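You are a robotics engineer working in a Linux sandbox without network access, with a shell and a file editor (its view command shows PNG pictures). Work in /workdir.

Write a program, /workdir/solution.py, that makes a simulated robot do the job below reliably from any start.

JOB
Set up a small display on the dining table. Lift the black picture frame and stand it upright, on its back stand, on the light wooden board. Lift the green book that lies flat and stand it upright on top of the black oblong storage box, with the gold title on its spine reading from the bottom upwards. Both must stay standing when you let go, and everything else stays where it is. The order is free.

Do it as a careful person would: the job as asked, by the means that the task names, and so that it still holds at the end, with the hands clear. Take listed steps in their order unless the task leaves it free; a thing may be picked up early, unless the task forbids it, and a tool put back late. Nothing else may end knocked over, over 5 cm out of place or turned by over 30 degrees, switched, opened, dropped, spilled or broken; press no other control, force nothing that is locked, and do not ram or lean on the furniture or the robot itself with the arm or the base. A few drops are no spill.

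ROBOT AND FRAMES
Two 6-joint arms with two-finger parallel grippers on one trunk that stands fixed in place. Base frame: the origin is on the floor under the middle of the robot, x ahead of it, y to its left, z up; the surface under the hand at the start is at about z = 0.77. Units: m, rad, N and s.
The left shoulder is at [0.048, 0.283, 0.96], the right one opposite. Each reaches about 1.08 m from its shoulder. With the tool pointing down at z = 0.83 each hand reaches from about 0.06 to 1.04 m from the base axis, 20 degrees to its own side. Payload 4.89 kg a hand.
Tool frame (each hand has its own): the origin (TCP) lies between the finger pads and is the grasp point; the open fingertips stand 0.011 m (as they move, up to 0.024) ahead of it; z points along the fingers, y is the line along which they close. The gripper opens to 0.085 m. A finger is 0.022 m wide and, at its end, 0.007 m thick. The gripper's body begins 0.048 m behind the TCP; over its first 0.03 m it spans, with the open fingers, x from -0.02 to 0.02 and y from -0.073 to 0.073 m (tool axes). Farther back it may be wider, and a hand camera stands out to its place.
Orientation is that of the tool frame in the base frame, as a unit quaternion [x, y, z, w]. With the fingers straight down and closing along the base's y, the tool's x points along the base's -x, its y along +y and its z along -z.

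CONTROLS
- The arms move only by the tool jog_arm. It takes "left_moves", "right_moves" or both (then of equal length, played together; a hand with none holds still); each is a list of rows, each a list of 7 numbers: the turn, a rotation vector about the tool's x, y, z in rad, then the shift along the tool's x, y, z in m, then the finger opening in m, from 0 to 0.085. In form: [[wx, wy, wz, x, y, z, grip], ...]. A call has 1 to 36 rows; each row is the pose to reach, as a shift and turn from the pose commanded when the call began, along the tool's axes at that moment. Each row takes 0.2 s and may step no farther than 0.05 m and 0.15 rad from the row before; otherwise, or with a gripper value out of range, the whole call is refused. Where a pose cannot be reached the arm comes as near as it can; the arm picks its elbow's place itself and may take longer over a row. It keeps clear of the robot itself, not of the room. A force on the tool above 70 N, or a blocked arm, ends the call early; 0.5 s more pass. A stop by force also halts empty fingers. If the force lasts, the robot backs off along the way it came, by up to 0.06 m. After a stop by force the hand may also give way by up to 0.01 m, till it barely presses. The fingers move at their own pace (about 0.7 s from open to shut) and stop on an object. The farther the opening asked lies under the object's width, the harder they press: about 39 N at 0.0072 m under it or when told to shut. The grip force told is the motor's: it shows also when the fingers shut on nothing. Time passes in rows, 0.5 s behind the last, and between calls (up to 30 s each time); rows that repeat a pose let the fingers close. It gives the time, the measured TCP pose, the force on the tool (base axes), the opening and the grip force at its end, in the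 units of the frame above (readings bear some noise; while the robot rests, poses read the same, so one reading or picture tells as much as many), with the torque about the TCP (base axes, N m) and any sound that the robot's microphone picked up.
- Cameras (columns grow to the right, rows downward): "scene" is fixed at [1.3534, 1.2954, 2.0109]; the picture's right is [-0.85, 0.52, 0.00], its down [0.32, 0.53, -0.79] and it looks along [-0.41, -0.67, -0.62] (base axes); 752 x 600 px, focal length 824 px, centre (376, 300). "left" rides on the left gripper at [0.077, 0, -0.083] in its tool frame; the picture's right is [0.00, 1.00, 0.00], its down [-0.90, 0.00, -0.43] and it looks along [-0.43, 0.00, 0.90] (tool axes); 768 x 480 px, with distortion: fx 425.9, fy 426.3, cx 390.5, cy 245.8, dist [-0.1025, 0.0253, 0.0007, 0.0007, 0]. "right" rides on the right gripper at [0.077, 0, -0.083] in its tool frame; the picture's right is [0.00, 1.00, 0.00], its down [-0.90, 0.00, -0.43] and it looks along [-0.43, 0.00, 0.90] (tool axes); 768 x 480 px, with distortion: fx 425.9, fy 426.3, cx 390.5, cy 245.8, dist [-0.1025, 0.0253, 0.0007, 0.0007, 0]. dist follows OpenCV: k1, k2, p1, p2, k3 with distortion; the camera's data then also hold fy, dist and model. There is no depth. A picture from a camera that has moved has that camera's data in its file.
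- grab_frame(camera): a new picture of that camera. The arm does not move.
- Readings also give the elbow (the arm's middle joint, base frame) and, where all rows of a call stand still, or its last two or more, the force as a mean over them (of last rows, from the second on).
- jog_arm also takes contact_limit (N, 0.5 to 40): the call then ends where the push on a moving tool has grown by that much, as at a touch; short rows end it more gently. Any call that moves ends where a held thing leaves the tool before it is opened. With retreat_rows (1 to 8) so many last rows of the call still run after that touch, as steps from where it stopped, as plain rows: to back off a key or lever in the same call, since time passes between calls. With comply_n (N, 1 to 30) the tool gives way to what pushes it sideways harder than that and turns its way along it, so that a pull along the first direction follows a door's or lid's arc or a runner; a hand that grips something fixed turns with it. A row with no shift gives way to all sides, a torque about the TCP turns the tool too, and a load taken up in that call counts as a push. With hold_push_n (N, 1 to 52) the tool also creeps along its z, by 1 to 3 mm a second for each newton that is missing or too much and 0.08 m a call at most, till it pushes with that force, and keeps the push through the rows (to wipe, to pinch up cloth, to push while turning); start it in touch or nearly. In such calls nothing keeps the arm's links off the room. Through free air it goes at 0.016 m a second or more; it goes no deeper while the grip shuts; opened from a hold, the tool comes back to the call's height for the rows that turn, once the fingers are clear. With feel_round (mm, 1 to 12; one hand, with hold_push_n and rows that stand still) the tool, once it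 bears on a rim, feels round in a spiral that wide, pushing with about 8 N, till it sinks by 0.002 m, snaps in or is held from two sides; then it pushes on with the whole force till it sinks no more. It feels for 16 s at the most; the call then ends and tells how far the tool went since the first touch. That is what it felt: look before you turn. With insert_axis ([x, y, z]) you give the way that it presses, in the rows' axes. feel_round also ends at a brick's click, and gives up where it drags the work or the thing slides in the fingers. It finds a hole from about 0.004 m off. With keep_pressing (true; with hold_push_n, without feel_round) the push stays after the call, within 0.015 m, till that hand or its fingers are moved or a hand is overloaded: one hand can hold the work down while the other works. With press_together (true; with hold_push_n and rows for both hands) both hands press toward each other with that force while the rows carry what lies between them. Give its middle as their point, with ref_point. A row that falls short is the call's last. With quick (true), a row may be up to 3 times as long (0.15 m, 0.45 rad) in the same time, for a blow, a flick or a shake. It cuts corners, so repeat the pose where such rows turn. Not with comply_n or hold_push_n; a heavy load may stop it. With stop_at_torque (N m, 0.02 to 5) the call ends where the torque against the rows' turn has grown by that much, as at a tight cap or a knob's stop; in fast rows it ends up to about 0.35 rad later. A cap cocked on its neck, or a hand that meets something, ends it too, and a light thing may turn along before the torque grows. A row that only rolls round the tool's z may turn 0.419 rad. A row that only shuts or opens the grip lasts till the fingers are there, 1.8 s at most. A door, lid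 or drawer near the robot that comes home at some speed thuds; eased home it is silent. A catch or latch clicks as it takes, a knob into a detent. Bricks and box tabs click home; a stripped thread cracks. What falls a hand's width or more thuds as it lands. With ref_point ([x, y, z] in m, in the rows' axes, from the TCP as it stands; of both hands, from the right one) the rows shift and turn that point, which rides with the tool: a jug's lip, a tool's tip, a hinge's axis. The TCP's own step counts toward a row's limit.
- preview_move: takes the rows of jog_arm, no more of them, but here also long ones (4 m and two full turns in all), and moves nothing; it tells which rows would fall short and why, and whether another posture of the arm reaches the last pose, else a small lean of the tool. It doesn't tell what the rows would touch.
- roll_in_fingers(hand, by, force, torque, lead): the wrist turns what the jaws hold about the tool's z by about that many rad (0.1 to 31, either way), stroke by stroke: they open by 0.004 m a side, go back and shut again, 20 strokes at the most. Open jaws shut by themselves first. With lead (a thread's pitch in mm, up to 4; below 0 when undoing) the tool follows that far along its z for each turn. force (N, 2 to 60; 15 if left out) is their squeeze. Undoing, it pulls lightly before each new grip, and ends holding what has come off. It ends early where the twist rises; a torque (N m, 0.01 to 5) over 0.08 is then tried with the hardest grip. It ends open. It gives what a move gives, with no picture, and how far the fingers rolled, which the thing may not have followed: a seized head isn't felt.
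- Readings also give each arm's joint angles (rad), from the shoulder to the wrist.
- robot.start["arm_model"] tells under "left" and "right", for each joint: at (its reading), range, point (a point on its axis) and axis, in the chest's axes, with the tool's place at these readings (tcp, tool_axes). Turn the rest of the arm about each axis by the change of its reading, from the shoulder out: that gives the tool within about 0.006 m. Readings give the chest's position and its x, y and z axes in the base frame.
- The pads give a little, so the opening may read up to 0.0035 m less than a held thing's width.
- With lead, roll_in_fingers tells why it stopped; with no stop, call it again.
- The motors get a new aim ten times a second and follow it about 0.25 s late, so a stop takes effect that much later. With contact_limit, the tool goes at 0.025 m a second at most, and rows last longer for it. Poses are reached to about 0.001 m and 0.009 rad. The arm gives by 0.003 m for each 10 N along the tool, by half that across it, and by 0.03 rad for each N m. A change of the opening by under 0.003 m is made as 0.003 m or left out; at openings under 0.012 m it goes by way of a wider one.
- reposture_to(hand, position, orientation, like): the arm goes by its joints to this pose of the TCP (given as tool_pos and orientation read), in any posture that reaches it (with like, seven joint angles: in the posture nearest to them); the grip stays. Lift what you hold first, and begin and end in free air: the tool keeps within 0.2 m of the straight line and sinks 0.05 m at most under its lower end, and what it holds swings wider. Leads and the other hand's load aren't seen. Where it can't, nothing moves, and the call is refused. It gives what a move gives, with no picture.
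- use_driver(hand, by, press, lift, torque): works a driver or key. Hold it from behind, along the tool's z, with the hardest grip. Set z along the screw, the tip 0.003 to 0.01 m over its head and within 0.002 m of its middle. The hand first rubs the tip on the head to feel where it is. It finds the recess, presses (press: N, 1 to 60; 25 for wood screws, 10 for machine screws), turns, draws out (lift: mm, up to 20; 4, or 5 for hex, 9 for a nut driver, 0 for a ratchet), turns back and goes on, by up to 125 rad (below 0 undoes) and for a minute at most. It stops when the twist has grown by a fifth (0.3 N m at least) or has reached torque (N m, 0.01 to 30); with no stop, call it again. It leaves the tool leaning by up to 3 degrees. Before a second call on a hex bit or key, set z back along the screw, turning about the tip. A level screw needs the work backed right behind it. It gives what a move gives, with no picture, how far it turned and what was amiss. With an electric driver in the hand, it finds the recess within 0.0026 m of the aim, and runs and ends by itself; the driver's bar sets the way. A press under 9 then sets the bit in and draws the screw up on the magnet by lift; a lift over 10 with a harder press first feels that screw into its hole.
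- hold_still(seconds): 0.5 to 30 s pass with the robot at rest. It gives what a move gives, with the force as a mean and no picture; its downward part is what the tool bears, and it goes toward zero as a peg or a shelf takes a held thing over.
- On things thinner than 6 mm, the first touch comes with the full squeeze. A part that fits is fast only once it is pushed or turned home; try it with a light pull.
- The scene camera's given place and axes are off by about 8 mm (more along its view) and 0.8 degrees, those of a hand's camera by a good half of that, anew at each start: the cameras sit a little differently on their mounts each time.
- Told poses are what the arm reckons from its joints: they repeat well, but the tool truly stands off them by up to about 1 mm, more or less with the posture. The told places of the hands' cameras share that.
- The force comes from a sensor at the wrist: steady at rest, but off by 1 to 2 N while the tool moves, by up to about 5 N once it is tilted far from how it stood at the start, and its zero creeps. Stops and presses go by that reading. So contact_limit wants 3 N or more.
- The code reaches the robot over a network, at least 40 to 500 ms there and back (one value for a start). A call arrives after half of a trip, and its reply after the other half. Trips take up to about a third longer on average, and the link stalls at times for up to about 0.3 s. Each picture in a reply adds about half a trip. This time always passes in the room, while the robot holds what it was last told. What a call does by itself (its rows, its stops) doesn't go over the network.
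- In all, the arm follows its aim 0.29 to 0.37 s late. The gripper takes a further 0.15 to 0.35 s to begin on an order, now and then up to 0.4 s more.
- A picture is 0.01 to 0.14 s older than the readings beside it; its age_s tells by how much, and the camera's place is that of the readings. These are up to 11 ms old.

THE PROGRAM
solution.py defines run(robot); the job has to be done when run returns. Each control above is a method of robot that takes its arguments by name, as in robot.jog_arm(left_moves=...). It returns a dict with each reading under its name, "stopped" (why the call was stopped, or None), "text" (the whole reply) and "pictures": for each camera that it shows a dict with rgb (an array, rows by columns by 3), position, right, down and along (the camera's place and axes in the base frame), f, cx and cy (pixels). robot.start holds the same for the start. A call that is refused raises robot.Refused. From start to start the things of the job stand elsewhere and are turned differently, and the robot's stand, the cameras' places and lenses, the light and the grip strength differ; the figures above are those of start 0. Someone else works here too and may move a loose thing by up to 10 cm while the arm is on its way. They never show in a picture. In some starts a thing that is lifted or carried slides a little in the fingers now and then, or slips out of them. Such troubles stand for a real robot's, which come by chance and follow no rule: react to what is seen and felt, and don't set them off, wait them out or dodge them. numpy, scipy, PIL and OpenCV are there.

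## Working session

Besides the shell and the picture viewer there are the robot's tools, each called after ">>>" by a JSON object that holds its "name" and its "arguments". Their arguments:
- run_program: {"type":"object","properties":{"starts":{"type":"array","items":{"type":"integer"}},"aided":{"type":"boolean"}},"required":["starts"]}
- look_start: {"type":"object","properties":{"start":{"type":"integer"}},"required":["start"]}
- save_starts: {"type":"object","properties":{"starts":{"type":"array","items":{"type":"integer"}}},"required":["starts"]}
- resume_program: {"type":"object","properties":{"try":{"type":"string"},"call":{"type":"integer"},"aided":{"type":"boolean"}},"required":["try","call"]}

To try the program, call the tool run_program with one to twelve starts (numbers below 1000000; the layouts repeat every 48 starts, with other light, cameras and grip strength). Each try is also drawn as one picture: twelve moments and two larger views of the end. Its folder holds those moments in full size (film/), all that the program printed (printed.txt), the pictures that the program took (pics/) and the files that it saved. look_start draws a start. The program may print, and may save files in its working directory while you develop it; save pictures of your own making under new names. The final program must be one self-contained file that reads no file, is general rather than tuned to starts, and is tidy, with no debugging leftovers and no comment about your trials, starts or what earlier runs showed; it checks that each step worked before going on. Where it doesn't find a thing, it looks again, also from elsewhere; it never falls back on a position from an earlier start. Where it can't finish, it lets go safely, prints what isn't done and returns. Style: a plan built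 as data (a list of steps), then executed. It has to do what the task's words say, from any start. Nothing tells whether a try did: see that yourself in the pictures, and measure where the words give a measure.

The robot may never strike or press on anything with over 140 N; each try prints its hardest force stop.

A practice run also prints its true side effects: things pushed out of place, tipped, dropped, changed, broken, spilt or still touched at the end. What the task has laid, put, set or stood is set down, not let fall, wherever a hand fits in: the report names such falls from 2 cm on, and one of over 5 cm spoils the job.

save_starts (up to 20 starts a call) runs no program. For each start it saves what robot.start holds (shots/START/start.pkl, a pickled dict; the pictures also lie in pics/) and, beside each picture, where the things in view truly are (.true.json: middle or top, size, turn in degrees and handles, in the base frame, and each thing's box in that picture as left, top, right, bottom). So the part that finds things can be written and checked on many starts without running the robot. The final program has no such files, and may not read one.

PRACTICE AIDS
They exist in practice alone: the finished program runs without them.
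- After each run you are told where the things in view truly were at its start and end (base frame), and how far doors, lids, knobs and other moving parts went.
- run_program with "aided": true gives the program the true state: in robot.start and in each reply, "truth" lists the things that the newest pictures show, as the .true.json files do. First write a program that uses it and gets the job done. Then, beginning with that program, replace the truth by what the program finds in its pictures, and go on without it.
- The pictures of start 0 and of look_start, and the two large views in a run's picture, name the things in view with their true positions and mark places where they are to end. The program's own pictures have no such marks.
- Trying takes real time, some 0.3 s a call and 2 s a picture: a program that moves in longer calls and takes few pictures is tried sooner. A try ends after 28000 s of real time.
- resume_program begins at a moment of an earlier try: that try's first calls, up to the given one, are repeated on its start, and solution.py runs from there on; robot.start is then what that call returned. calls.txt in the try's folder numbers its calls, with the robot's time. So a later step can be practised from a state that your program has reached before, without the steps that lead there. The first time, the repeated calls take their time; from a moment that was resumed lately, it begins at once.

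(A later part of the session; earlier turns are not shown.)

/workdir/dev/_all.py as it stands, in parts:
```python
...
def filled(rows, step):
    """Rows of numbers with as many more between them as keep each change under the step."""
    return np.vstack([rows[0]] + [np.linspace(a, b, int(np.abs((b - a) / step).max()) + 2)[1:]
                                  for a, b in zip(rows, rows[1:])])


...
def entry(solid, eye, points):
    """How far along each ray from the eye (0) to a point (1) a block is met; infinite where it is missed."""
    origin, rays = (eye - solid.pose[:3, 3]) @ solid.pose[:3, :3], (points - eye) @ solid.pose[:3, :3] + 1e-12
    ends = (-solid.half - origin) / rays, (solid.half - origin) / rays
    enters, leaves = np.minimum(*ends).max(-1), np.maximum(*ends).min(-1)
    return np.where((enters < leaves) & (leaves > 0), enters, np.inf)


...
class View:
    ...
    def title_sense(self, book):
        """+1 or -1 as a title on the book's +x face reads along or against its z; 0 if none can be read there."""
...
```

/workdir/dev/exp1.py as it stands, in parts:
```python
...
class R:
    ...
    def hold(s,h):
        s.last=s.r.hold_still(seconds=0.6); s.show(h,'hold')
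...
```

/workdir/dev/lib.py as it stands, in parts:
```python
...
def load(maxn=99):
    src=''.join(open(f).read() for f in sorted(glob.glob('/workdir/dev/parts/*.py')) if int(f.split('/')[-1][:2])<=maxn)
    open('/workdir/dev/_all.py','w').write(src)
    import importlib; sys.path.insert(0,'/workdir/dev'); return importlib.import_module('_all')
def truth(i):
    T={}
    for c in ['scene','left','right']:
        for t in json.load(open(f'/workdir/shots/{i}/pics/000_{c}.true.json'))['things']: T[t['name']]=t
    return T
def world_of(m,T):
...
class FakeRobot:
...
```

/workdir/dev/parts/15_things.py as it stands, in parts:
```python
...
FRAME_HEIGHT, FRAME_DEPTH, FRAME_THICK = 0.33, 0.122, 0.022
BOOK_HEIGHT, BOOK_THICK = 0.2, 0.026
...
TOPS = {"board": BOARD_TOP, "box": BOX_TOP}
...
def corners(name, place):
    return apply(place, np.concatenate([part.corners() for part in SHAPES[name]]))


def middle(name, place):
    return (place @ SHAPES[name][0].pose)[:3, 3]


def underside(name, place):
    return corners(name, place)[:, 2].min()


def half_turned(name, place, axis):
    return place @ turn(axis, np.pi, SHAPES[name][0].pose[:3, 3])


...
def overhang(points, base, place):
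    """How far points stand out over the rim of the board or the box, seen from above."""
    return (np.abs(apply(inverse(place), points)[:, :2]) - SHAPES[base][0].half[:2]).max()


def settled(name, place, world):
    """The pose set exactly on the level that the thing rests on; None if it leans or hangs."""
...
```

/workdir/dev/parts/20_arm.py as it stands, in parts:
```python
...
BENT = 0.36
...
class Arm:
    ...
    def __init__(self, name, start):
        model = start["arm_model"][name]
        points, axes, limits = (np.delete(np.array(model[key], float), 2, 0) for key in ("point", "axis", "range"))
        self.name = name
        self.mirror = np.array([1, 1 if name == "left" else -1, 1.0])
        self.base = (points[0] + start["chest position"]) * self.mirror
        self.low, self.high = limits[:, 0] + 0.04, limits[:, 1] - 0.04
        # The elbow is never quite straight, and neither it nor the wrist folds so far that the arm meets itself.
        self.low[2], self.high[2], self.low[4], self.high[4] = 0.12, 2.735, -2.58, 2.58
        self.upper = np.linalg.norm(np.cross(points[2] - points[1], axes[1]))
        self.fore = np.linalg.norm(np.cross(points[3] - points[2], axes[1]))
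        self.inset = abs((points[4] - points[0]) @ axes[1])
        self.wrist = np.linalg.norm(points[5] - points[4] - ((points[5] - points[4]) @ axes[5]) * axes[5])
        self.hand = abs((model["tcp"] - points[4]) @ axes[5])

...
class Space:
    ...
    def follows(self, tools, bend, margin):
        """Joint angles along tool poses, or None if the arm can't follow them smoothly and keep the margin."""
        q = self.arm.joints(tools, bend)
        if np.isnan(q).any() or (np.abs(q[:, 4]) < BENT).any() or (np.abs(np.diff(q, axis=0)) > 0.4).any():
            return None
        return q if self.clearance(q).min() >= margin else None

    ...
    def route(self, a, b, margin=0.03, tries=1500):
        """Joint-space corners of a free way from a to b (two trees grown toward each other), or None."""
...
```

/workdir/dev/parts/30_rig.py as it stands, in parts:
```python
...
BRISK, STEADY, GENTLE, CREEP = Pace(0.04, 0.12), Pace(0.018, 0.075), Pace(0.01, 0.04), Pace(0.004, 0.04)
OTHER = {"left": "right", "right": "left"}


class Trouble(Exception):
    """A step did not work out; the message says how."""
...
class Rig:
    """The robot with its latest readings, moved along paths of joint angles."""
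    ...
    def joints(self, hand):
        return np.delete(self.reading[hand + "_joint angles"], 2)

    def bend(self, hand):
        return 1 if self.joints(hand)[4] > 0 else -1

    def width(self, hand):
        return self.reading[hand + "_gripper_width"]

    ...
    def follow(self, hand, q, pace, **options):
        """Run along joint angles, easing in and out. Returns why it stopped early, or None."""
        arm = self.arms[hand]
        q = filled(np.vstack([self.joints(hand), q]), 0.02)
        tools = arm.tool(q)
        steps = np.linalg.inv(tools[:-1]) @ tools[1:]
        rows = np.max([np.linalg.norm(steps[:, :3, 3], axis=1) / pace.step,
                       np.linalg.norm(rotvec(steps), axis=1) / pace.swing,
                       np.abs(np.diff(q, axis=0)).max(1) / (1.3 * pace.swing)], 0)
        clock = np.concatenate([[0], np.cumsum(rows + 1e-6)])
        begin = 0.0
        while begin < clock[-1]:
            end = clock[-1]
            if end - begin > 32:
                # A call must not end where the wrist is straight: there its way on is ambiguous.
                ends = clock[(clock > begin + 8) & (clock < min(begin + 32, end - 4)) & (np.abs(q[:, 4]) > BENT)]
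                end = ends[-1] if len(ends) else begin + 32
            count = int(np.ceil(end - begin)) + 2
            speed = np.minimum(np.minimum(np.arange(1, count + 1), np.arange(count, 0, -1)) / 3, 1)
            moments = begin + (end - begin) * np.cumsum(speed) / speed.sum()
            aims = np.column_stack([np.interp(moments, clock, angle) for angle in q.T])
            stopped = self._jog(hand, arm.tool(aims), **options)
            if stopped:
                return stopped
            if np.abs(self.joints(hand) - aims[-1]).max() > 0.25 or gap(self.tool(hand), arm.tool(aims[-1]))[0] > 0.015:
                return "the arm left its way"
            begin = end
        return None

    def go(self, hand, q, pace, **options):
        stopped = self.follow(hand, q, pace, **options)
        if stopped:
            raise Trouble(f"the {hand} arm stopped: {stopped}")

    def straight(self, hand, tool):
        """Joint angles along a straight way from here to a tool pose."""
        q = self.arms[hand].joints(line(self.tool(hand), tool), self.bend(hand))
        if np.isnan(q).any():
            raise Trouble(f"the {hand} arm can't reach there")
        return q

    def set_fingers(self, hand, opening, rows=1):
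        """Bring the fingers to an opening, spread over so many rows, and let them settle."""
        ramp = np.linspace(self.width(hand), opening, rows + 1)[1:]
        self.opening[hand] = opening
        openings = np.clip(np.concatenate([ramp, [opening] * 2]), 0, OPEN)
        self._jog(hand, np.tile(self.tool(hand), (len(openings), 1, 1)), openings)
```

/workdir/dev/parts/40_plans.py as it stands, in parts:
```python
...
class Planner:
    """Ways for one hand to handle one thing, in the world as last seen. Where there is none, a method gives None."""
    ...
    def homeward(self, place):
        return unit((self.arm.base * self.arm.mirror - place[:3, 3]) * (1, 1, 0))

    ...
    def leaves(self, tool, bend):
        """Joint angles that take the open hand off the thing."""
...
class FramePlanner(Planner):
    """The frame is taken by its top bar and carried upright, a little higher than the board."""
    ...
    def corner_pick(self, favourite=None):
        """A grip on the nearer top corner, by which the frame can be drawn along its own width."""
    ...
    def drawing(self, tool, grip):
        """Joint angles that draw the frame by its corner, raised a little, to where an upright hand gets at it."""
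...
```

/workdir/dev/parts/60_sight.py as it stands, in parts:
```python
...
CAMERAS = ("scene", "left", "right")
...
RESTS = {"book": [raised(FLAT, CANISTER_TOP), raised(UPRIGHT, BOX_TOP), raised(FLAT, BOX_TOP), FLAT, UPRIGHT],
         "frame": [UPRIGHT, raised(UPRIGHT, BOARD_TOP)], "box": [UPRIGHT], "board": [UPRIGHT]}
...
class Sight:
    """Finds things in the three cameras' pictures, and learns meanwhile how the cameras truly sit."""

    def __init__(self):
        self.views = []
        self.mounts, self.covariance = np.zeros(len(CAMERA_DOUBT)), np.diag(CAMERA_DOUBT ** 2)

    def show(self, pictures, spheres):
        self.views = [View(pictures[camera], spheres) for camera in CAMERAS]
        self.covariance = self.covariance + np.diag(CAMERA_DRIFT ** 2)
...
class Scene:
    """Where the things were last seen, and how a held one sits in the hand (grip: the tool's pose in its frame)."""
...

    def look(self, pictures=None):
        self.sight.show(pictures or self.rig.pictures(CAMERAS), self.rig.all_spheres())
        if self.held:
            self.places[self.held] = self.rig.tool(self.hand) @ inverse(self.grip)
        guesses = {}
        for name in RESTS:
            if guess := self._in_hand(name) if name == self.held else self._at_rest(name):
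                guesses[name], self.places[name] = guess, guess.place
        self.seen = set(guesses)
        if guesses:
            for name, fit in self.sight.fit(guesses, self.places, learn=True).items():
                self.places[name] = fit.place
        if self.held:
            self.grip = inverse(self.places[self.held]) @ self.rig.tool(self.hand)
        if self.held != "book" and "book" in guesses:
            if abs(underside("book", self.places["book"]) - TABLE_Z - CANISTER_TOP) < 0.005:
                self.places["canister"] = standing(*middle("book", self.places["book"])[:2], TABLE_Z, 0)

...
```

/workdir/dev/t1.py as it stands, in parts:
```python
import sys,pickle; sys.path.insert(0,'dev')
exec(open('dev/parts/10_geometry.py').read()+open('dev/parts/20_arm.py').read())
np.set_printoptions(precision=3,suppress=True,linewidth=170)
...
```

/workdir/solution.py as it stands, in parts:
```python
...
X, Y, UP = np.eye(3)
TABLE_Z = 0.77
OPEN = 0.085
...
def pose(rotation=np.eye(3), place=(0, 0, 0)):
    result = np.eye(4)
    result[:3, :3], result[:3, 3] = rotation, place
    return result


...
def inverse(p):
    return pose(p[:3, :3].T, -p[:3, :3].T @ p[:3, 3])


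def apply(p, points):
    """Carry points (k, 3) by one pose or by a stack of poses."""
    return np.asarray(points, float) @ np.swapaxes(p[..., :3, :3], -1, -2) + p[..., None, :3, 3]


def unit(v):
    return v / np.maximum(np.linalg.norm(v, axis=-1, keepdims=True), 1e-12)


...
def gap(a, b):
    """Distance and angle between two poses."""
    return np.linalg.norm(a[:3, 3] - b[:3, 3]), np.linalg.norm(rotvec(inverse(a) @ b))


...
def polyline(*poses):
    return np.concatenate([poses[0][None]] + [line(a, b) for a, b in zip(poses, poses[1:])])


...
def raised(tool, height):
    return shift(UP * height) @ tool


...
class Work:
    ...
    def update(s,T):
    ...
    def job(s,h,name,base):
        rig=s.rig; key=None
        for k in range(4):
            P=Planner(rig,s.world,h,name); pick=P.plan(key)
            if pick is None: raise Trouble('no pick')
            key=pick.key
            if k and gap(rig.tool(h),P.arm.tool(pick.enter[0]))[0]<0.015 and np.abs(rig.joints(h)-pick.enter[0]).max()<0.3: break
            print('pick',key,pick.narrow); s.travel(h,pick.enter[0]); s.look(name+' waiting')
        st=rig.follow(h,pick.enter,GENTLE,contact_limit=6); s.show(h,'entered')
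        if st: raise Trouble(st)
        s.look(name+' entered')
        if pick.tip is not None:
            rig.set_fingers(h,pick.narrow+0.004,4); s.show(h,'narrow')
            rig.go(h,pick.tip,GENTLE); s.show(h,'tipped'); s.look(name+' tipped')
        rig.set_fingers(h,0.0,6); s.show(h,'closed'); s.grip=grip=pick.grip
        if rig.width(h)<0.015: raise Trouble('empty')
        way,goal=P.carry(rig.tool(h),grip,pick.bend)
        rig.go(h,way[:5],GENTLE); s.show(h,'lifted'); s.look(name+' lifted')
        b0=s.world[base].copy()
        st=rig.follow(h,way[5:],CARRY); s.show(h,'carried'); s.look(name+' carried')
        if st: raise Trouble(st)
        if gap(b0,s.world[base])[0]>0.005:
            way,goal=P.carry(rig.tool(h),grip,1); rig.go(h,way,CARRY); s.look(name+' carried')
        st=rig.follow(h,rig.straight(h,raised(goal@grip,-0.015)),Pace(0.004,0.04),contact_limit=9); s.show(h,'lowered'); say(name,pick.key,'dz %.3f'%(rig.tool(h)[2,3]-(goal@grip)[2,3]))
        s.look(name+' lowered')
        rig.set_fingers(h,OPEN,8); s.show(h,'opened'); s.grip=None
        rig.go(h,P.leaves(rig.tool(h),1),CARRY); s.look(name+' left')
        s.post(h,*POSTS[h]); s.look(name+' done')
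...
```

```bash
cd /workdir/dev; cat > parts/70_work.py <<'EOF'


# ---------------------------------------------------------------- the steps

Task = namedtuple("Task", "thing base hand planner thickness")

ATTEMPTS = 6
TABLE_MIDDLE = np.array([0.74, -0.1, 0.8])
# Places for the hand cameras to watch from. The later pairs serve when a thing isn't found.
POSTS = [{"right": (0.30, -0.40, 1.50), "left": (0.30, 0.42, 1.50)},
         {"right": (0.50, -0.55, 1.42), "left": (0.50, 0.50, 1.45)},
         {"right": (0.48, -0.22, 1.58), "left": (0.48, 0.24, 1.58)}]


def aimed(eye, target):
    along = unit(np.subtract(target, eye))
    right = unit(np.cross(UP, along))
    return pose(np.stack([right, np.cross(along, right), along], 1), eye)


def differ(a, b, distance, angle):
    return bool((np.array(gap(a, b)) > (distance, angle)).any())


def needed(found, lack):
    if found is None:
        raise Trouble(lack)
    return found


class Work:
    """The steps of the job. Each one checks its outcome, and raises Trouble if it didn't work."""

    def __init__(self, robot):
        self.rig = Rig(robot)
        self.scene = Scene(self.rig)
        self.scene.look(robot.start["pictures"])
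        self.places = self.scene.places
        self.pick = self.goal = None
        self.title_read, self.set_down_things, self.regrips = False, set(), 2
        # The moves (joint angles, finger opening) made since the hand was last where it could let go.
        self.trail = []

    def planner(self, task):
        return task.planner(self.rig, self.places, task.hand, task.thing)

    def travel(self, hand, goal, pause=0.0):
        """Bring an empty hand to joint angles; from far off, only till it is within the pause's distance of them."""
        arm = self.rig.arms[hand]
        for _ in range(3):
            room = Planner(self.rig, self.places, hand).room
            q = filled(needed(room.route(self.rig.joints(hand), goal), f"no free way for the {hand} arm"), 0.04)
            distance = np.linalg.norm((arm.tool(q) - arm.tool(goal))[:, :3, 3], axis=1)
            stops = np.flatnonzero((distance >= pause) & (np.abs(q[:, 4]) > BENT))
            stopped = self.rig.follow(hand, q[:stops[-1] + 1] if distance[0] > 1.5 * pause and len(stops) else q, BRISK)
            if stopped != ASTRAY:
                break
        if stopped:
            raise Trouble(f"the {hand} arm stopped on its way: {stopped}")

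    def aim(self, hand, eye, target):
        """Bring a hand's camera to a place, looking at a target. False if it can't get there."""
        tool = aimed(eye, target) @ inverse(self.rig.mounts[hand])
        if not differ(tool, self.rig.tool(hand), 0.03, 0.1):
            return True
        room = Planner(self.rig, self.places, hand).room
        q = room.follows(tool[None], 1, 0.03)
        if q is None or room.route(self.rig.joints(hand), q[0]) is None:
            return False
        self.travel(hand, q[0])
        return True

    def watch(self, task):
        """Look at a task's thing and base with both hands well clear, from one pair of posts after another."""
        wanted = [task.thing, task.base]
        for posts in POSTS:
            target = TABLE_MIDDLE
            if all(name in self.places for name in RESTS):
                target = np.mean([middle(name, self.places[name]) for name in wanted], 0) * (1, 1, 0) + target * UP
            for hand in (task.hand, OTHER[task.hand]):
                self.aim(hand, posts[hand], target)
            self.scene.look()
            if self.scene.seen.issuperset(wanted) and all(name in self.places for name in RESTS):
                return
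        for name in set(wanted) - self.scene.seen:
            raise Trouble(f"the {name} isn't to be seen")

    def read_title(self, task):
        """Find the book's spine and the way its title reads: these tell which end is to be the top."""
        eyes = []
        for (out, up), hand, side in itertools.product(((0.27, 0.22), (0.32, 0.14), (0.2, 0.28)), OTHER, (1, -1)):
            centre, outward = middle("book", self.places["book"]), side * self.places["book"][:3, 0]
            eye = centre + out * outward + up * UP
            shoulder = self.rig.arms[hand].shoulder
            if outward @ (shoulder - centre) > -0.1 and shoulder[1] * eye[1] > 0:
                eyes.append((hand != task.hand, hand, eye, centre + 0.05 * outward))
        for _, hand, eye, target in sorted(eyes, key=lambda entry: entry[0]):
            if not self.aim(hand, eye, target):
                continue
            self.scene.look()
            book, view = self.places["book"], self.scene.sight.views[CAMERAS.index(hand)]
            if book[:3, 0] @ (view.eye - book[:3, 3]) < 0:
                book = half_turned("book", book, UP)
            sense = view.title_sense(book) if "book" in self.scene.seen else 0
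            if hand != task.hand:
                self.aim(hand, POSTS[0][hand], TABLE_MIDDLE)
            if sense:
                self.places["book"], self.title_read = book if sense > 0 else half_turned("book", book, X), True
                return
        if not self.title_read:
            raise Trouble("the title on the book's spine can't be read")

    def draw_nearer(self, task):
        """A frame too far off to be taken by its middle is first drawn nearer by a corner, where that is possible."""
        planner = self.planner(task)
        if planner.pick(leans=(0, 10, 18)) is None and planner.corner_pick() is not None:
            self.reach_for(task, FramePlanner.corner_pick)
            self.grasp(task)
            way = self.planner(task).drawing(self.rig.tool(task.hand), self.scene.grip)
            self.advance(task, needed(way, "no way to draw the frame nearer"), GENTLE)
            self.let_go(task)

    def reach_for(self, task, choose=None):
        """Bring the open hand just short of the thing, looking again on the way and once there."""
        choose, key = choose or task.planner.pick, None
        for _ in range(7):
            self.pick = needed(choose(self.planner(task), key), f"no grip on the {task.thing} is within reach")
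            key, waiting = self.pick.key, self.pick.enter[0]
            there = not differ(self.rig.tool(task.hand), self.rig.arms[task.hand].tool(waiting), 0.015, 0.1)
            if there and np.abs(self.rig.joints(task.hand) - waiting).max() < 0.4:
                return
            self.travel(task.hand, waiting, pause=0.16)
            self.scene.look()
            if task.thing not in self.scene.seen:
                raise Trouble(f"the {task.thing} is no longer where it was")
        raise Trouble(f"the {task.thing} doesn't stay put")

    def advance(self, task, q, pace, touch=None, until_touch=False):
        """Follow joint angles with a thing in or near the hand. Returns whether a touch that was felt for ended it."""
        rig, hand = self.rig, task.hand
        q = np.vstack([rig.joints(hand), q])
        stopped = rig.follow(hand, q, pace, **({"contact_limit": touch} if touch else {}))
        self.trail.append((q[:np.abs(q - rig.joints(hand)).max(1).argmin() + 1], rig.opening[hand]))
        if self.scene.held and ("left the tool" in (stopped or "") or not self.fingers_hold(task)):
            self.scene.release()
            self.trail.clear()
            raise Trouble(f"the {task.thing} slipped from the fingers")
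        if stopped and not (until_touch and "force" in stopped):
            raise Trouble(f"the {hand} hand stopped: {stopped}")
        return bool(stopped)

    def fingers_hold(self, task):
        return abs(self.rig.width(task.hand) - task.thickness) < 0.006

    def grasp(self, task):
        pick, place = self.pick, self.places[task.thing]
        self.advance(task, pick.enter, GENTLE, touch=6)
        self.scene.look()
        if differ(place, self.places[task.thing], 0.012, 0.07):
            raise Trouble(f"the {task.thing} has moved")
        self.set_down_things.discard(task.thing)
        if pick.tip is not None:
            self.rig.set_fingers(task.hand, pick.narrow, 4)
            self.advance(task, pick.tip, GENTLE)
        self.rig.set_fingers(task.hand, 0.0, 6)
        if not self.fingers_hold(task):
            raise Trouble(f"the fingers didn't shut on the {task.thing}")
        self.scene.hold(task.thing, task.hand, pick.grip)

    def lift(self, task):
        way = self.planner(task).lift(self.rig.tool(task.hand), self.scene.grip)
        self.advance(task, needed(way, f"no way to lift the {task.thing}"), GENTLE)
        self.trail.clear()
        self.scene.look()
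        if self.regrips and self.scene.grip[2, 3] - self.pick.grip[2, 3] > 0.016:
            self.regrips -= 1
            raise Trouble(f"the {task.thing} has slid to the fingertips")

    def stretches(self, hand, q, length=0.15):
        """A way cut into lengths, wherever the hand points down."""
        tools, cuts = self.rig.arms[hand].tool(q), [0]
        covered = np.cumsum(np.linalg.norm(np.diff(tools[:, :3, 3], axis=0, prepend=tools[:1, :3, 3]), axis=1))
        for i in np.flatnonzero((tools[:, 2, 2] < -0.6) & (q[:, 4] > 0.7) & (covered < covered[-1] - length / 2)):
            if covered[i] - covered[cuts[-1]] > length:
                cuts.append(i)
        return np.split(q, cuts[1:])

    def carry(self, task):
        """Bring the thing to just over its base. If it slides, or the base is moved, the way is planned anew."""
        for _ in range(6):
            grip, base = self.scene.grip, self.places[task.base]
            found = self.planner(task).carry(self.rig.tool(task.hand), grip)
            way, goal = needed(found, f"no free way for the {task.thing} to the {task.base}")
            self.goal = inverse(base) @ goal
            for stretch in self.stretches(task.hand, way):
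                self.advance(task, stretch, STEADY)
                self.scene.look()
                if differ(grip, self.scene.grip, 0.012, 0.12) or differ(base, self.places[task.base], 0.012, 0.07):
                    break
            else:
                return
        raise Trouble(f"the {task.thing} doesn't come to rest over the {task.base}")

    def lower(self, task, tool):
        """Go to just over a tool pose and on down past it, till the held thing bears. False if nothing is met."""
        over = raised(tool, max(0.0, self.rig.tool(task.hand)[2, 3] - tool[2, 3]))
        q = self.rig.straight(task.hand, over, raised(tool, -0.015))
        return self.advance(task, q, CREEP, touch=9, until_touch=True)

    def set_down(self, task):
        for _ in range(3):
            touched = self.lower(task, self.places[task.base] @ self.goal @ self.scene.grip)
            self.scene.look()
            if touched and underside(task.thing, self.places[task.thing]) < TABLE_Z + TOPS[task.base] + 0.006:
                self.set_down_things.add(task.thing)
                return
        raise Trouble(f"the {task.thing} doesn't come to bear on the {task.base}")

    def let_go(self, task):
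        self.trail.clear()
        self.scene.release()
        self.rig.set_fingers(task.hand, OPEN, 8)
        way = self.planner(task).leaves(self.rig.tool(task.hand), self.rig.bend(task.hand))
        if way is not None:
            self.advance(task, way, STEADY)
            self.trail.clear()
        self.scene.look()

    def is_done(self, task):
        """Whether the thing was set down, and was last seen upright on its base."""
        if task.thing not in self.set_down_things:
            return False
        place = settled(task.thing, self.places[task.thing], self.places)
        return (place is not None and place[2, 2] > 0.99 and abs(place[2, 3] - TABLE_Z - TOPS[task.base]) < 0.003
                and overhang(corners(task.thing, place), task.base, self.places[task.base]) < 0.012)

    def inspect(self, task):
        self.watch(task)
        if not self.is_done(task):
            raise Trouble(f"the {task.thing} doesn't stand well on the {task.base}")

    def back_out(self, task):
        """After trouble: go back to where the thing can be put down, put it down and take the hand off it."""
        rig, hand = self.rig, task.hand
        while self.trail:
            q, opening = self.trail.pop()
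            if opening != rig.opening[hand]:
                self.scene.release()
                rig.set_fingers(hand, opening, 6)
            rig.follow(hand, q[::-1], STEADY, contact_limit=12)
        if self.scene.held and self.fingers_hold(task):
            tool = rig.tool(hand)
            self.lower(task, raised(tool, TABLE_Z - underside(task.thing, tool @ inverse(self.scene.grip))))
        if rig.opening[hand] < OPEN:
            self.let_go(task)

    def carry_out(self, task, steps):
        """Run a task's steps, and after trouble run them again from the first."""
        for _ in range(ATTEMPTS):
            try:
                self.back_out(task)
                for step in steps:
                    step(self, task)
                return
            except Trouble as trouble:
                print(f"{task.thing}: {trouble}")


# ---------------------------------------------------------------- the plan

HANDLING = [Work.reach_for, Work.grasp, Work.lift, Work.carry, Work.set_down, Work.let_go, Work.inspect]
PLAN = [
    (Task("frame", "board", "right", FramePlanner, FRAME_THICK), [Work.watch, Work.draw_nearer] + HANDLING),
    (Task("book", "box", "left", BookPlanner, BOOK_THICK), [Work.watch, Work.read_title] + HANDLING),
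]


def run(robot):
    work = Work(robot)
    # The second round puts right what has been disturbed meanwhile.
    for task, steps in PLAN * 2:
        if not work.is_done(task):
            work.carry_out(task, steps)
            work.carry_out(task, [])
    for task, _ in PLAN:
        print(f"{'Done' if work.is_done(task) else 'NOT done'}: the {task.thing} upright on the {task.base}.")
EOF
python - <<'EOF'
p='parts/30_rig.py'; s=open(p).read()
s=s.replace('''OTHER = {"left": "right", "right": "left"}
''','''OTHER = {"left": "right", "right": "left"}
ASTRAY = "the arm left its way"
''').replace('''return "the arm left its way"''','return ASTRAY')
a=s.index("    def go(self"); b=s.index("    def set_fingers")
s=s[:a]+'''    def straight(self, hand, *tools):
        """Joint angles along straight ways from here through tool poses, as far as the arm reaches."""
        q = self.arms[hand].joints(polyline(self.tool(hand), *tools), self.bend(hand))
        return q[np.isnan(q).any(1).cumsum() == 0]

'''+s[b:]
open(p,'w').write(s)
p='parts/60_sight.py'; s=open(p).read()
s=s.replace('''    def look(self, pictures=None):''','''    def hold(self, name, hand, grip):
        self.held, self.hand, self.grip = name, hand, grip

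    def release(self):
        if self.held:
            self.places[self.held] = self.rig.tool(self.hand) @ inverse(self.grip)
        self.hold(None, None, None)

    def look(self, pictures=None):''')
open(p,'w').write(s)
p='parts/20_arm.py'; s=open(p).read()
s=s.replace('''        self.name = name
        self.mirror = np.array([1, 1 if name == "left" else -1, 1.0])
        self.base = (points[0] + start["chest position"]) * self.mirror
''','''        self.mirror = np.array([1, 1 if name == "left" else -1, 1.0])
        self.shoulder = points[0] + start["chest position"]
        self.base = self.shoulder * self.mirror
''')
s='\n'+s if not s.startswith('\n\n') else s
open(p,'w').write(s)
p='parts/40_plans.py'; s=open(p).read()
s=s.replace("self.arm.base * self.arm.mirror - place","self.arm.shoulder - place")
open(p,'w').write(s)
p='parts/15_things.py'; s=open(p).read(); print(repr(s[:30]))
EOF
cat > devlog.py <<'EOF'


# ======== dev logging
import pickle as _pk, time as _t, sys as _sys
np.set_printoptions(precision=3,suppress=True,linewidth=200)
_say=print
def _log(*a): _say(*a,file=open('log.txt','a'))
def print(*a):
    _say(*[str(x)[:110] for x in a]); _log('>>>',*a)
_L=[]; _T={}; _tag=['start']; _prev={}
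def _world(T):
    W={}
    for n,t in T.items():
        a=np.radians(t['yaw'])
        if n=='standing picture': W['frame']=(np.array(t['centre']),t['yaw'],t['tilt'])
        if n=='board': W['board']=(np.array(t['top'])-(0,0,0.01),t['yaw'],t['tilt'])
        if n=='black storage box': W['box']=(np.array(t['centre']),t['yaw'],t['tilt'])
        if n=='book': W['book']=(np.array(t['centre']),t['yaw'],t['tilt'])
    return W
def _pictures(self,cameras):
    out={}; _T.clear()
    for c in cameras:
        rep=self.robot.grab_frame(camera=c); out[c]=rep['pictures'][c]
        for t in rep.get('truth',[]): _T[t['name']]=t
    _L.append(dict(tag=_tag[0],pictures={c:dict(p,rgb=cv2.imencode('.png',p['rgb'])[1]) for c,p in out.items()},truth=dict(_T),reading={k:v for k,v in self.reading.items() if k not in('pictures','truth','text')}))
    return out
Rig.pictures=_pictures
_look=Scene.look
def look(self,pictures=None):
    before=dict(self.places); g=self.grip; t=_t.process_time(); _look(self,pictures); out=''
    W=_world(_T)
    for n in RESTS:
        if n not in self.places: out+=' %s ?'%n; continue
        mine=apply(self.places[n],(0,0.05,0.165))[0] if n=='frame' else middle(n,self.places[n])
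        out+=' %s%s'%(n,'' if n in self.seen else '(UNSEEN)')
        if n in W:
            e=(mine-W[n][0])*1000; out+=str(np.round(e).astype(int))
            if np.abs(e).max()>12: out+='WRONG%s'%(W[n],); _say('WRONG',_tag[0],n,np.round(e))
            if n in _prev and n!=self.held and np.linalg.norm(_prev[n]-W[n][0])>0.01: out+='MOVED%s'%np.round((W[n][0]-_prev[n])*1000); _say('MOVED',_tag[0],n,np.round((W[n][0]-_prev[n])*1000))
            _prev[n]=W[n][0]
        else: out+=str(mine)
    if self.held: out+=' grip %s'%self.grip[:3,3]
    if _L and pictures is None: _L[-1].update(before=before,places=dict(self.places),held=self.held,hand=self.hand,grip=g,mounts=self.sight.mounts,cov=self.sight.covariance)
    _log('  look %.1f cpu %.1f'%(self.rig.reading['clock'],_t.process_time()-t),out)
Scene.look=look
_jog=Rig._jog
def jog(self,hand,tools,openings=None,**o):
    st=_jog(self,hand,tools,openings,**o); l=self.reading
    _log('    jog',hand,len(tools),o or '',l['clock'],'p',np.array(l[hand+'_tool_pos']),'q',self.joints(hand).round(2),'F',l[hand+'_force'],'w',l[hand+'_gripper_width'],(st or '')[:70],'SOUND' if 'thud' in l['text'] else '')
    return st
Rig._jog=jog
def _wrap(f):
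    def g(self,task,*a):
        _tag[0]=task.thing+' '+f.__name__; _log(_tag[0]); r=f(self,task,*a)
        if f.__name__=='reach_for': _log('  pick',self.pick.key,self.pick.narrow)
        if f.__name__=='set_down': _say(task.thing,self.pick.key,'slid %.0f'%(1000*(self.scene.grip[2,3]-self.pick.grip[2,3])),'t %.0f'%self.rig.reading['clock'])
        return r
    return g
PLAN=[(t,[_wrap(s) for s in steps]) for t,steps in PLAN]
_run=run
def run(robot):
    try: _run(robot)
    finally: _pk.dump(_L,open('looks.pkl','wb'))
EOF
cat > build.sh <<'EOF'
#!/bin/sh
cd /workdir/dev
if [ "$1" = dev ]; then cat parts/*.py devlog.py > ../solution.py; else cat parts/*.py > ../solution.py; fi
python -m pyflakes ../solution.py 2>/dev/null; python -c "import ast;ast.parse(open('/workdir/solution.py').read())"; wc -l ../solution.py
EOF
chmod +x build.sh; ./build.sh dev
cat > t7.py <<'EOF'
import sys; sys.path.insert(0,'/workdir/dev')
from lib import *
m=load(70)
for i in range(0,36,5):
    rig=m.Rig(FakeRobot(i)); W=world_of(m,truth(i)); out=''
    for posts in m.POSTS:
        for h in posts:
            for tg in (m.TABLE_MIDDLE,(W['frame'][:3,3]+W['board'][:3,3])/2,W['board'][:3,3],((W['book'][:3,3]+W['box'][:3,3])/2)*(1,1,0)+(0,0,0.8),W['box'][:3,3]):
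                tool=m.aimed(posts[h],tg)@m.inverse(rig.mounts[h]); q=m.Planner(rig,W,h).room.follows(tool[None],1,0.03); out+='x' if q is None else '.'
            out+=' '
    print(i,out)
EOF
python t7.py
```

```text
'\n# ---------------------------'
1509 ../solution.py
0 ..... ..... ..... ..... xxxxx xxxxx 
5 ..... ..... ..... ..... xxxxx xxxxx 
10 ..... ..... ..... ..... xxxxx xxxxx 
15 ..... ..... ..... ..... xx.xx xxxxx 
20 ..... ..... ..... ..... xxxxx xxxxx 
25 ..... ..... ..... ..... xxxxx xxxxx 
30 ..... ..... ..... ..... xxxxx xxxxx 
35 ..... ..... ..... ..... xxxxx xxxxx 
```

```bash
cd /workdir/dev; sed -i 's/{"right": (0.48, -0.22, 1.58), "left": (0.48, 0.24, 1.58)}/{"right": (0.48, -0.24, 1.45), "left": (0.46, 0.2, 1.45)}/' parts/70_work.py; python t7.py; ./build.sh dev
```

```text
0 ..... ..... ..... ..... ..... ..... 
5 ..... ..... ..... ..... ..... ..... 
10 ..... ..... ..... ..... ..... ..... 
15 ..... ..... ..... ..... ..... ..... 
20 ..... ..... ..... ..... ..... ..... 
25 ..... ..... ..... ..... ..... ..... 
30 ..... ..... ..... ..... ..... ..... 
35 ..... ..... ..... ..... ..... ..... 
1509 ../solution.py
```

>>> {"name": "run_program", "arguments": {"starts": [0,4,9,21], "aided": true}}

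```text
start 0: the program crashed; ended at 11 s after 5 calls; force stops 0; side effects: none; picture: runs/008_start0/film.png
truly, at the start (base frame, m): standing picture middle [0.906, -0.077, 0.935], turned -92.0 degrees; board top [0.545, -0.216, 0.79], turned -40.0 degrees; book middle [0.52, 0.23, 0.933], turned -179.0 degrees; black storage box middle [0.881, 0.292, 0.832], turned 80.0 degrees; tea canister middle [0.52, 0.23, 0.837], turned 180.0 degrees; wooden board middle [0.545, -0.216, 0.78], turned -40.0 degrees
truly, at the end (base frame, m): standing picture middle [0.906, -0.077, 0.935], turned -92.0 degrees; board top [0.545, -0.216, 0.79], turned -40.0 degrees; book middle [0.52, 0.23, 0.933], turned -179.0 degrees; black storage box middle [0.881, 0.292, 0.832], turned 80.0 degrees
Traceback (most recent call last):
  File "solution.py", line 1508, in run
    try: _run(robot)
         ~~~~^^^^^^^
  File "solution.py", line 1443, in run
    work.carry_out(task, steps)
    ~~~~~~~~~~~~~~^^^^^^^^^^^^^
  File "solution.py", line 1423, in carry_out
    step(self, task)
    ~~~~^^^^^^^^^^^^
  File "solution.py", line 1500, in g
    _tag[0]=task.thing+' '+f.__name__; _log(_tag[0]); r=f(self,task,*a)
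                                                        ~^^^^^^^^^^^^^^
  File "solution.py", line 1242, in watch
    self.scene.look()
    ~~~~~~~~~~~~~~~^^
  File "solution.py", line 1477, in look
    W=_world(_T)
  File "solution.py", line 1462, in _world
    if n=='board': W['board']=(np.array(t['top'])-(0,0,0.01),t['yaw'],t['tilt'])
                                                                      ~^^^^^^^^
KeyError: 'tilt'

start 4: the program crashed; ended at 14 s after 5 calls; force stops 0; side effects: none; picture: runs/008_start4/film.png
truly, at the start (base frame, m): standing picture middle [0.999, -0.147, 0.935], turned 150.0 degrees; board top [0.524, -0.25, 0.79], turned -144.0 degrees; book middle [0.52, 0.13, 0.933], turned -179.0 degrees; black storage box middle [0.919, 0.251, 0.832], turned -138.0 degrees; tea canister middle [0.52, 0.13, 0.837], turned -180.0 degrees; wooden board middle [0.524, -0.25, 0.78], turned -144.0 degrees
truly, at the end (base frame, m): standing picture middle [0.999, -0.147, 0.935], turned 150.0 degrees; board top [0.524, -0.25, 0.79], turned -144.0 degrees; book middle [0.52, 0.13, 0.933], turned -179.0 degrees; black storage box middle [0.919, 0.251, 0.832], turned -138.0 degrees
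Traceback (most recent call last):
  File "solution.py", line 1508, in run
    try: _run(robot)
         ~~~~^^^^^^^
  File "solution.py", line 1443, in run
    work.carry_out(task, steps)
    ~~~~~~~~~~~~~~^^^^^^^^^^^^^
  File "solution.py", line 1423, in carry_out
    step(self, task)
    ~~~~^^^^^^^^^^^^
  File "solution.py", line 1500, in g
    _tag[0]=task.thing+' '+f.__name__; _log(_tag[0]); r=f(self,task,*a)
                                                        ~^^^^^^^^^^^^^^
  File "solution.py", line 1242, in watch
    self.scene.look()
    ~~~~~~~~~~~~~~~^^
  File "solution.py", line 1477, in look
    W=_world(_T)
  File "solution.py", line 1462, in _world
    if n=='board': W['board']=(np.array(t['top'])-(0,0,0.01),t['yaw'],t['tilt'])
                                                                      ~^^^^^^^^
KeyError: 'tilt'

start 9: the program crashed; ended at 12 s after 5 calls; force stops 0; side effects: none; picture: runs/008_start9/film.png
truly, at the start (base frame, m): standing picture middle [0.834, -0.224, 0.935], turned 55.0 degrees; board top [0.501, -0.222, 0.79], turned 3.0 degrees; book middle [0.47, 0.13, 0.933], turned -179.0 degrees; black storage box middle [0.746, 0.263, 0.832], turned -84.0 degrees; tea canister middle [0.47, 0.13, 0.837], turned 180.0 degrees; wooden board middle [0.501, -0.222, 0.78], turned 3.0 degrees
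truly, at the end (base frame, m): standing picture middle [0.834, -0.224, 0.935], turned 55.0 degrees; board top [0.501, -0.222, 0.79], turned 3.0 degrees; book middle [0.47, 0.13, 0.933], turned -179.0 degrees; black storage box middle [0.746, 0.263, 0.832], turned -84.0 degrees
Traceback (most recent call last):
  File "solution.py", line 1508, in run
    try: _run(robot)
         ~~~~^^^^^^^
  File "solution.py", line 1443, in run
    work.carry_out(task, steps)
    ~~~~~~~~~~~~~~^^^^^^^^^^^^^
  File "solution.py", line 1423, in carry_out
    step(self, task)
    ~~~~^^^^^^^^^^^^
  File "solution.py", line 1500, in g
    _tag[0]=task.thing+' '+f.__name__; _log(_tag[0]); r=f(self,task,*a)
                                                        ~^^^^^^^^^^^^^^
  File "solution.py", line 1242, in watch
    self.scene.look()
    ~~~~~~~~~~~~~~~^^
  File "solution.py", line 1477, in look
    W=_world(_T)
  File "solution.py", line 1462, in _world
    if n=='board': W['board']=(np.array(t['top'])-(0,0,0.01),t['yaw'],t['tilt'])
                                                                      ~^^^^^^^^
KeyError: 'tilt'

start 21: the program crashed; ended at 11 s after 5 calls; force stops 0; side effects: none; picture: runs/008_start21/film.png
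truly, at the start (base frame, m): standing picture middle [0.933, -0.316, 0.935], turned 102.0 degrees; board top [0.544, -0.25, 0.79], turned 136.0 degrees; book middle [0.52, 0.18, 0.933], turned -179.0 degrees; black storage box middle [0.86, 0.074, 0.832], turned 180.0 degrees; tea canister middle [0.52, 0.18, 0.837], turned 180.0 degrees; wooden board middle [0.544, -0.25, 0.78], turned 136.0 degrees
truly, at the end (base frame, m): standing picture middle [0.933, -0.316, 0.935], turned 102.0 degrees; board top [0.544, -0.25, 0.79], turned 136.0 degrees; book middle [0.52, 0.18, 0.933], turned -179.0 degrees; black storage box middle [0.86, 0.074, 0.832], turned 180.0 degrees
Traceback (most recent call last):
  File "solution.py", line 1508, in run
    try: _run(robot)
         ~~~~^^^^^^^
  File "solution.py", line 1443, in run
    work.carry_out(task, steps)
    ~~~~~~~~~~~~~~^^^^^^^^^^^^^
  File "solution.py", line 1423, in carry_out
    step(self, task)
    ~~~~^^^^^^^^^^^^
  File "solution.py", line 1500, in g
    _tag[0]=task.thing+' '+f.__name__; _log(_tag[0]); r=f(self,task,*a)
                                                        ~^^^^^^^^^^^^^^
  File "solution.py", line 1242, in watch
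    self.scene.look()
    ~~~~~~~~~~~~~~~^^
  File "solution.py", line 1477, in look
    W=_world(_T)
  File "solution.py", line 1462, in _world
    if n=='board': W['board']=(np.array(t['top'])-(0,0,0.01),t['yaw'],t['tilt'])
                                                                      ~^^^^^^^^
KeyError: 'tilt'
```

```bash
cd /workdir/dev; sed -i "s/t\['tilt'\]/t.get('tilt')/g" devlog.py; ./build.sh dev
```

```text
1509 ../solution.py
```

>>> {"name": "run_program", "arguments": {"starts": [0,4,9,21], "aided": true}}

```text
start 0: the program ran to its end; ended at 145 s after 101 calls; force stops 0; side effects: none; picture: runs/009_start0/film.png
truly, at the start (base frame, m): standing picture middle [0.906, -0.077, 0.935], turned -92.0 degrees; board top [0.545, -0.216, 0.79], turned -40.0 degrees; book middle [0.52, 0.23, 0.933], turned -179.0 degrees; black storage box middle [0.881, 0.292, 0.832], turned 80.0 degrees; tea canister middle [0.52, 0.23, 0.837], turned 180.0 degrees; wooden board middle [0.545, -0.216, 0.78], turned -40.0 degrees
truly, at the end (base frame, m): standing picture middle [0.545, -0.215, 0.955], turned -39.0 degrees; board top [0.545, -0.216, 0.79], turned -40.0 degrees; book middle [0.882, 0.291, 0.995], turned 80.0 degrees; black storage box middle [0.881, 0.292, 0.832], turned 80.0 degrees
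frame (-30, 1, 0) slid 3 t 50
book (10, 1) slid 7 t 128
Done: the frame upright on the board.
Done: the book upright on the box.

start 4: the program ran to its end; ended at 339 s after 167 calls; force stops 0; side effects: none; picture: runs/009_start4/film.png
truly, at the start (base frame, m): standing picture middle [0.999, -0.147, 0.935], turned 150.0 degrees; board top [0.524, -0.25, 0.79], turned -144.0 degrees; book middle [0.52, 0.13, 0.933], turned -179.0 degrees; black storage box middle [0.919, 0.251, 0.832], turned -138.0 degrees; tea canister middle [0.52, 0.13, 0.837], turned -180.0 degrees; wooden board middle [0.524, -0.25, 0.78], turned -144.0 degrees
truly, at the end (base frame, m): standing picture middle [0.525, -0.248, 0.955], turned 36.0 degrees; board top [0.524, -0.25, 0.79], turned -144.0 degrees; book middle [0.918, 0.251, 0.995], turned -138.0 degrees; black storage box middle [0.919, 0.251, 0.832], turned -138.0 degrees
MOVED frame draw_nearer frame [-184.  111.    0.]
frame: the frame slipped from the fingers
MOVED frame carry frame [-26. -38. -49.]
frame: the frame has slid to the fingertips
MOVED frame lift frame [  0.  -1. -28.]
frame (-10, 1, 0) slid 3 t 211
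book (-22, 1) slid -2 t 316
Done: the frame upright on the board.
Done: the book upright on the box.

start 9: the program ran to its end; ended at 154 s after 94 calls; force stops 0; side effects: none; picture: runs/009_start9/film.png
truly, at the start (base frame, m): standing picture middle [0.834, -0.224, 0.935], turned 55.0 degrees; board top [0.501, -0.222, 0.79], turned 3.0 degrees; book middle [0.47, 0.13, 0.933], turned -179.0 degrees; black storage box middle [0.746, 0.263, 0.832], turned -84.0 degrees; tea canister middle [0.47, 0.13, 0.837], turned 180.0 degrees; wooden board middle [0.501, -0.222, 0.78], turned 3.0 degrees
truly, at the end (base frame, m): standing picture middle [0.503, -0.221, 0.955], turned 3.0 degrees; board top [0.501, -0.222, 0.79], turned 3.0 degrees; book middle [0.745, 0.264, 0.995], turned 5.0 degrees; black storage box middle [0.746, 0.263, 0.832], turned -84.0 degrees
frame (10, 1, 0) slid 1 t 49
book (0, -1) slid -1 t 137
Done: the frame upright on the board.
Done: the book upright on the box.

start 21: the program ran to its end; ended at 155 s after 99 calls; force stops 0; side effects: none; picture: runs/009_start21/film.png
truly, at the start (base frame, m): standing picture middle [0.933, -0.316, 0.935], turned 102.0 degrees; board top [0.544, -0.25, 0.79], turned 136.0 degrees; book middle [0.52, 0.18, 0.933], turned -179.0 degrees; black storage box middle [0.86, 0.074, 0.832], turned 180.0 degrees; tea canister middle [0.52, 0.18, 0.837], turned 180.0 degrees; wooden board middle [0.544, -0.25, 0.78], turned 136.0 degrees
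truly, at the end (base frame, m): standing picture middle [0.543, -0.25, 0.955], turned 136.0 degrees; board top [0.544, -0.25, 0.79], turned 136.0 degrees; book middle [0.84, 0.078, 0.995], turned -120.0 degrees; black storage box middle [0.86, 0.074, 0.832], turned 180.0 degrees
frame (0, 1, 26) slid 2 t 52
book (-10, 1) slid 6 t 136
Done: the frame upright on the board.
Done: the book upright on the box.
```

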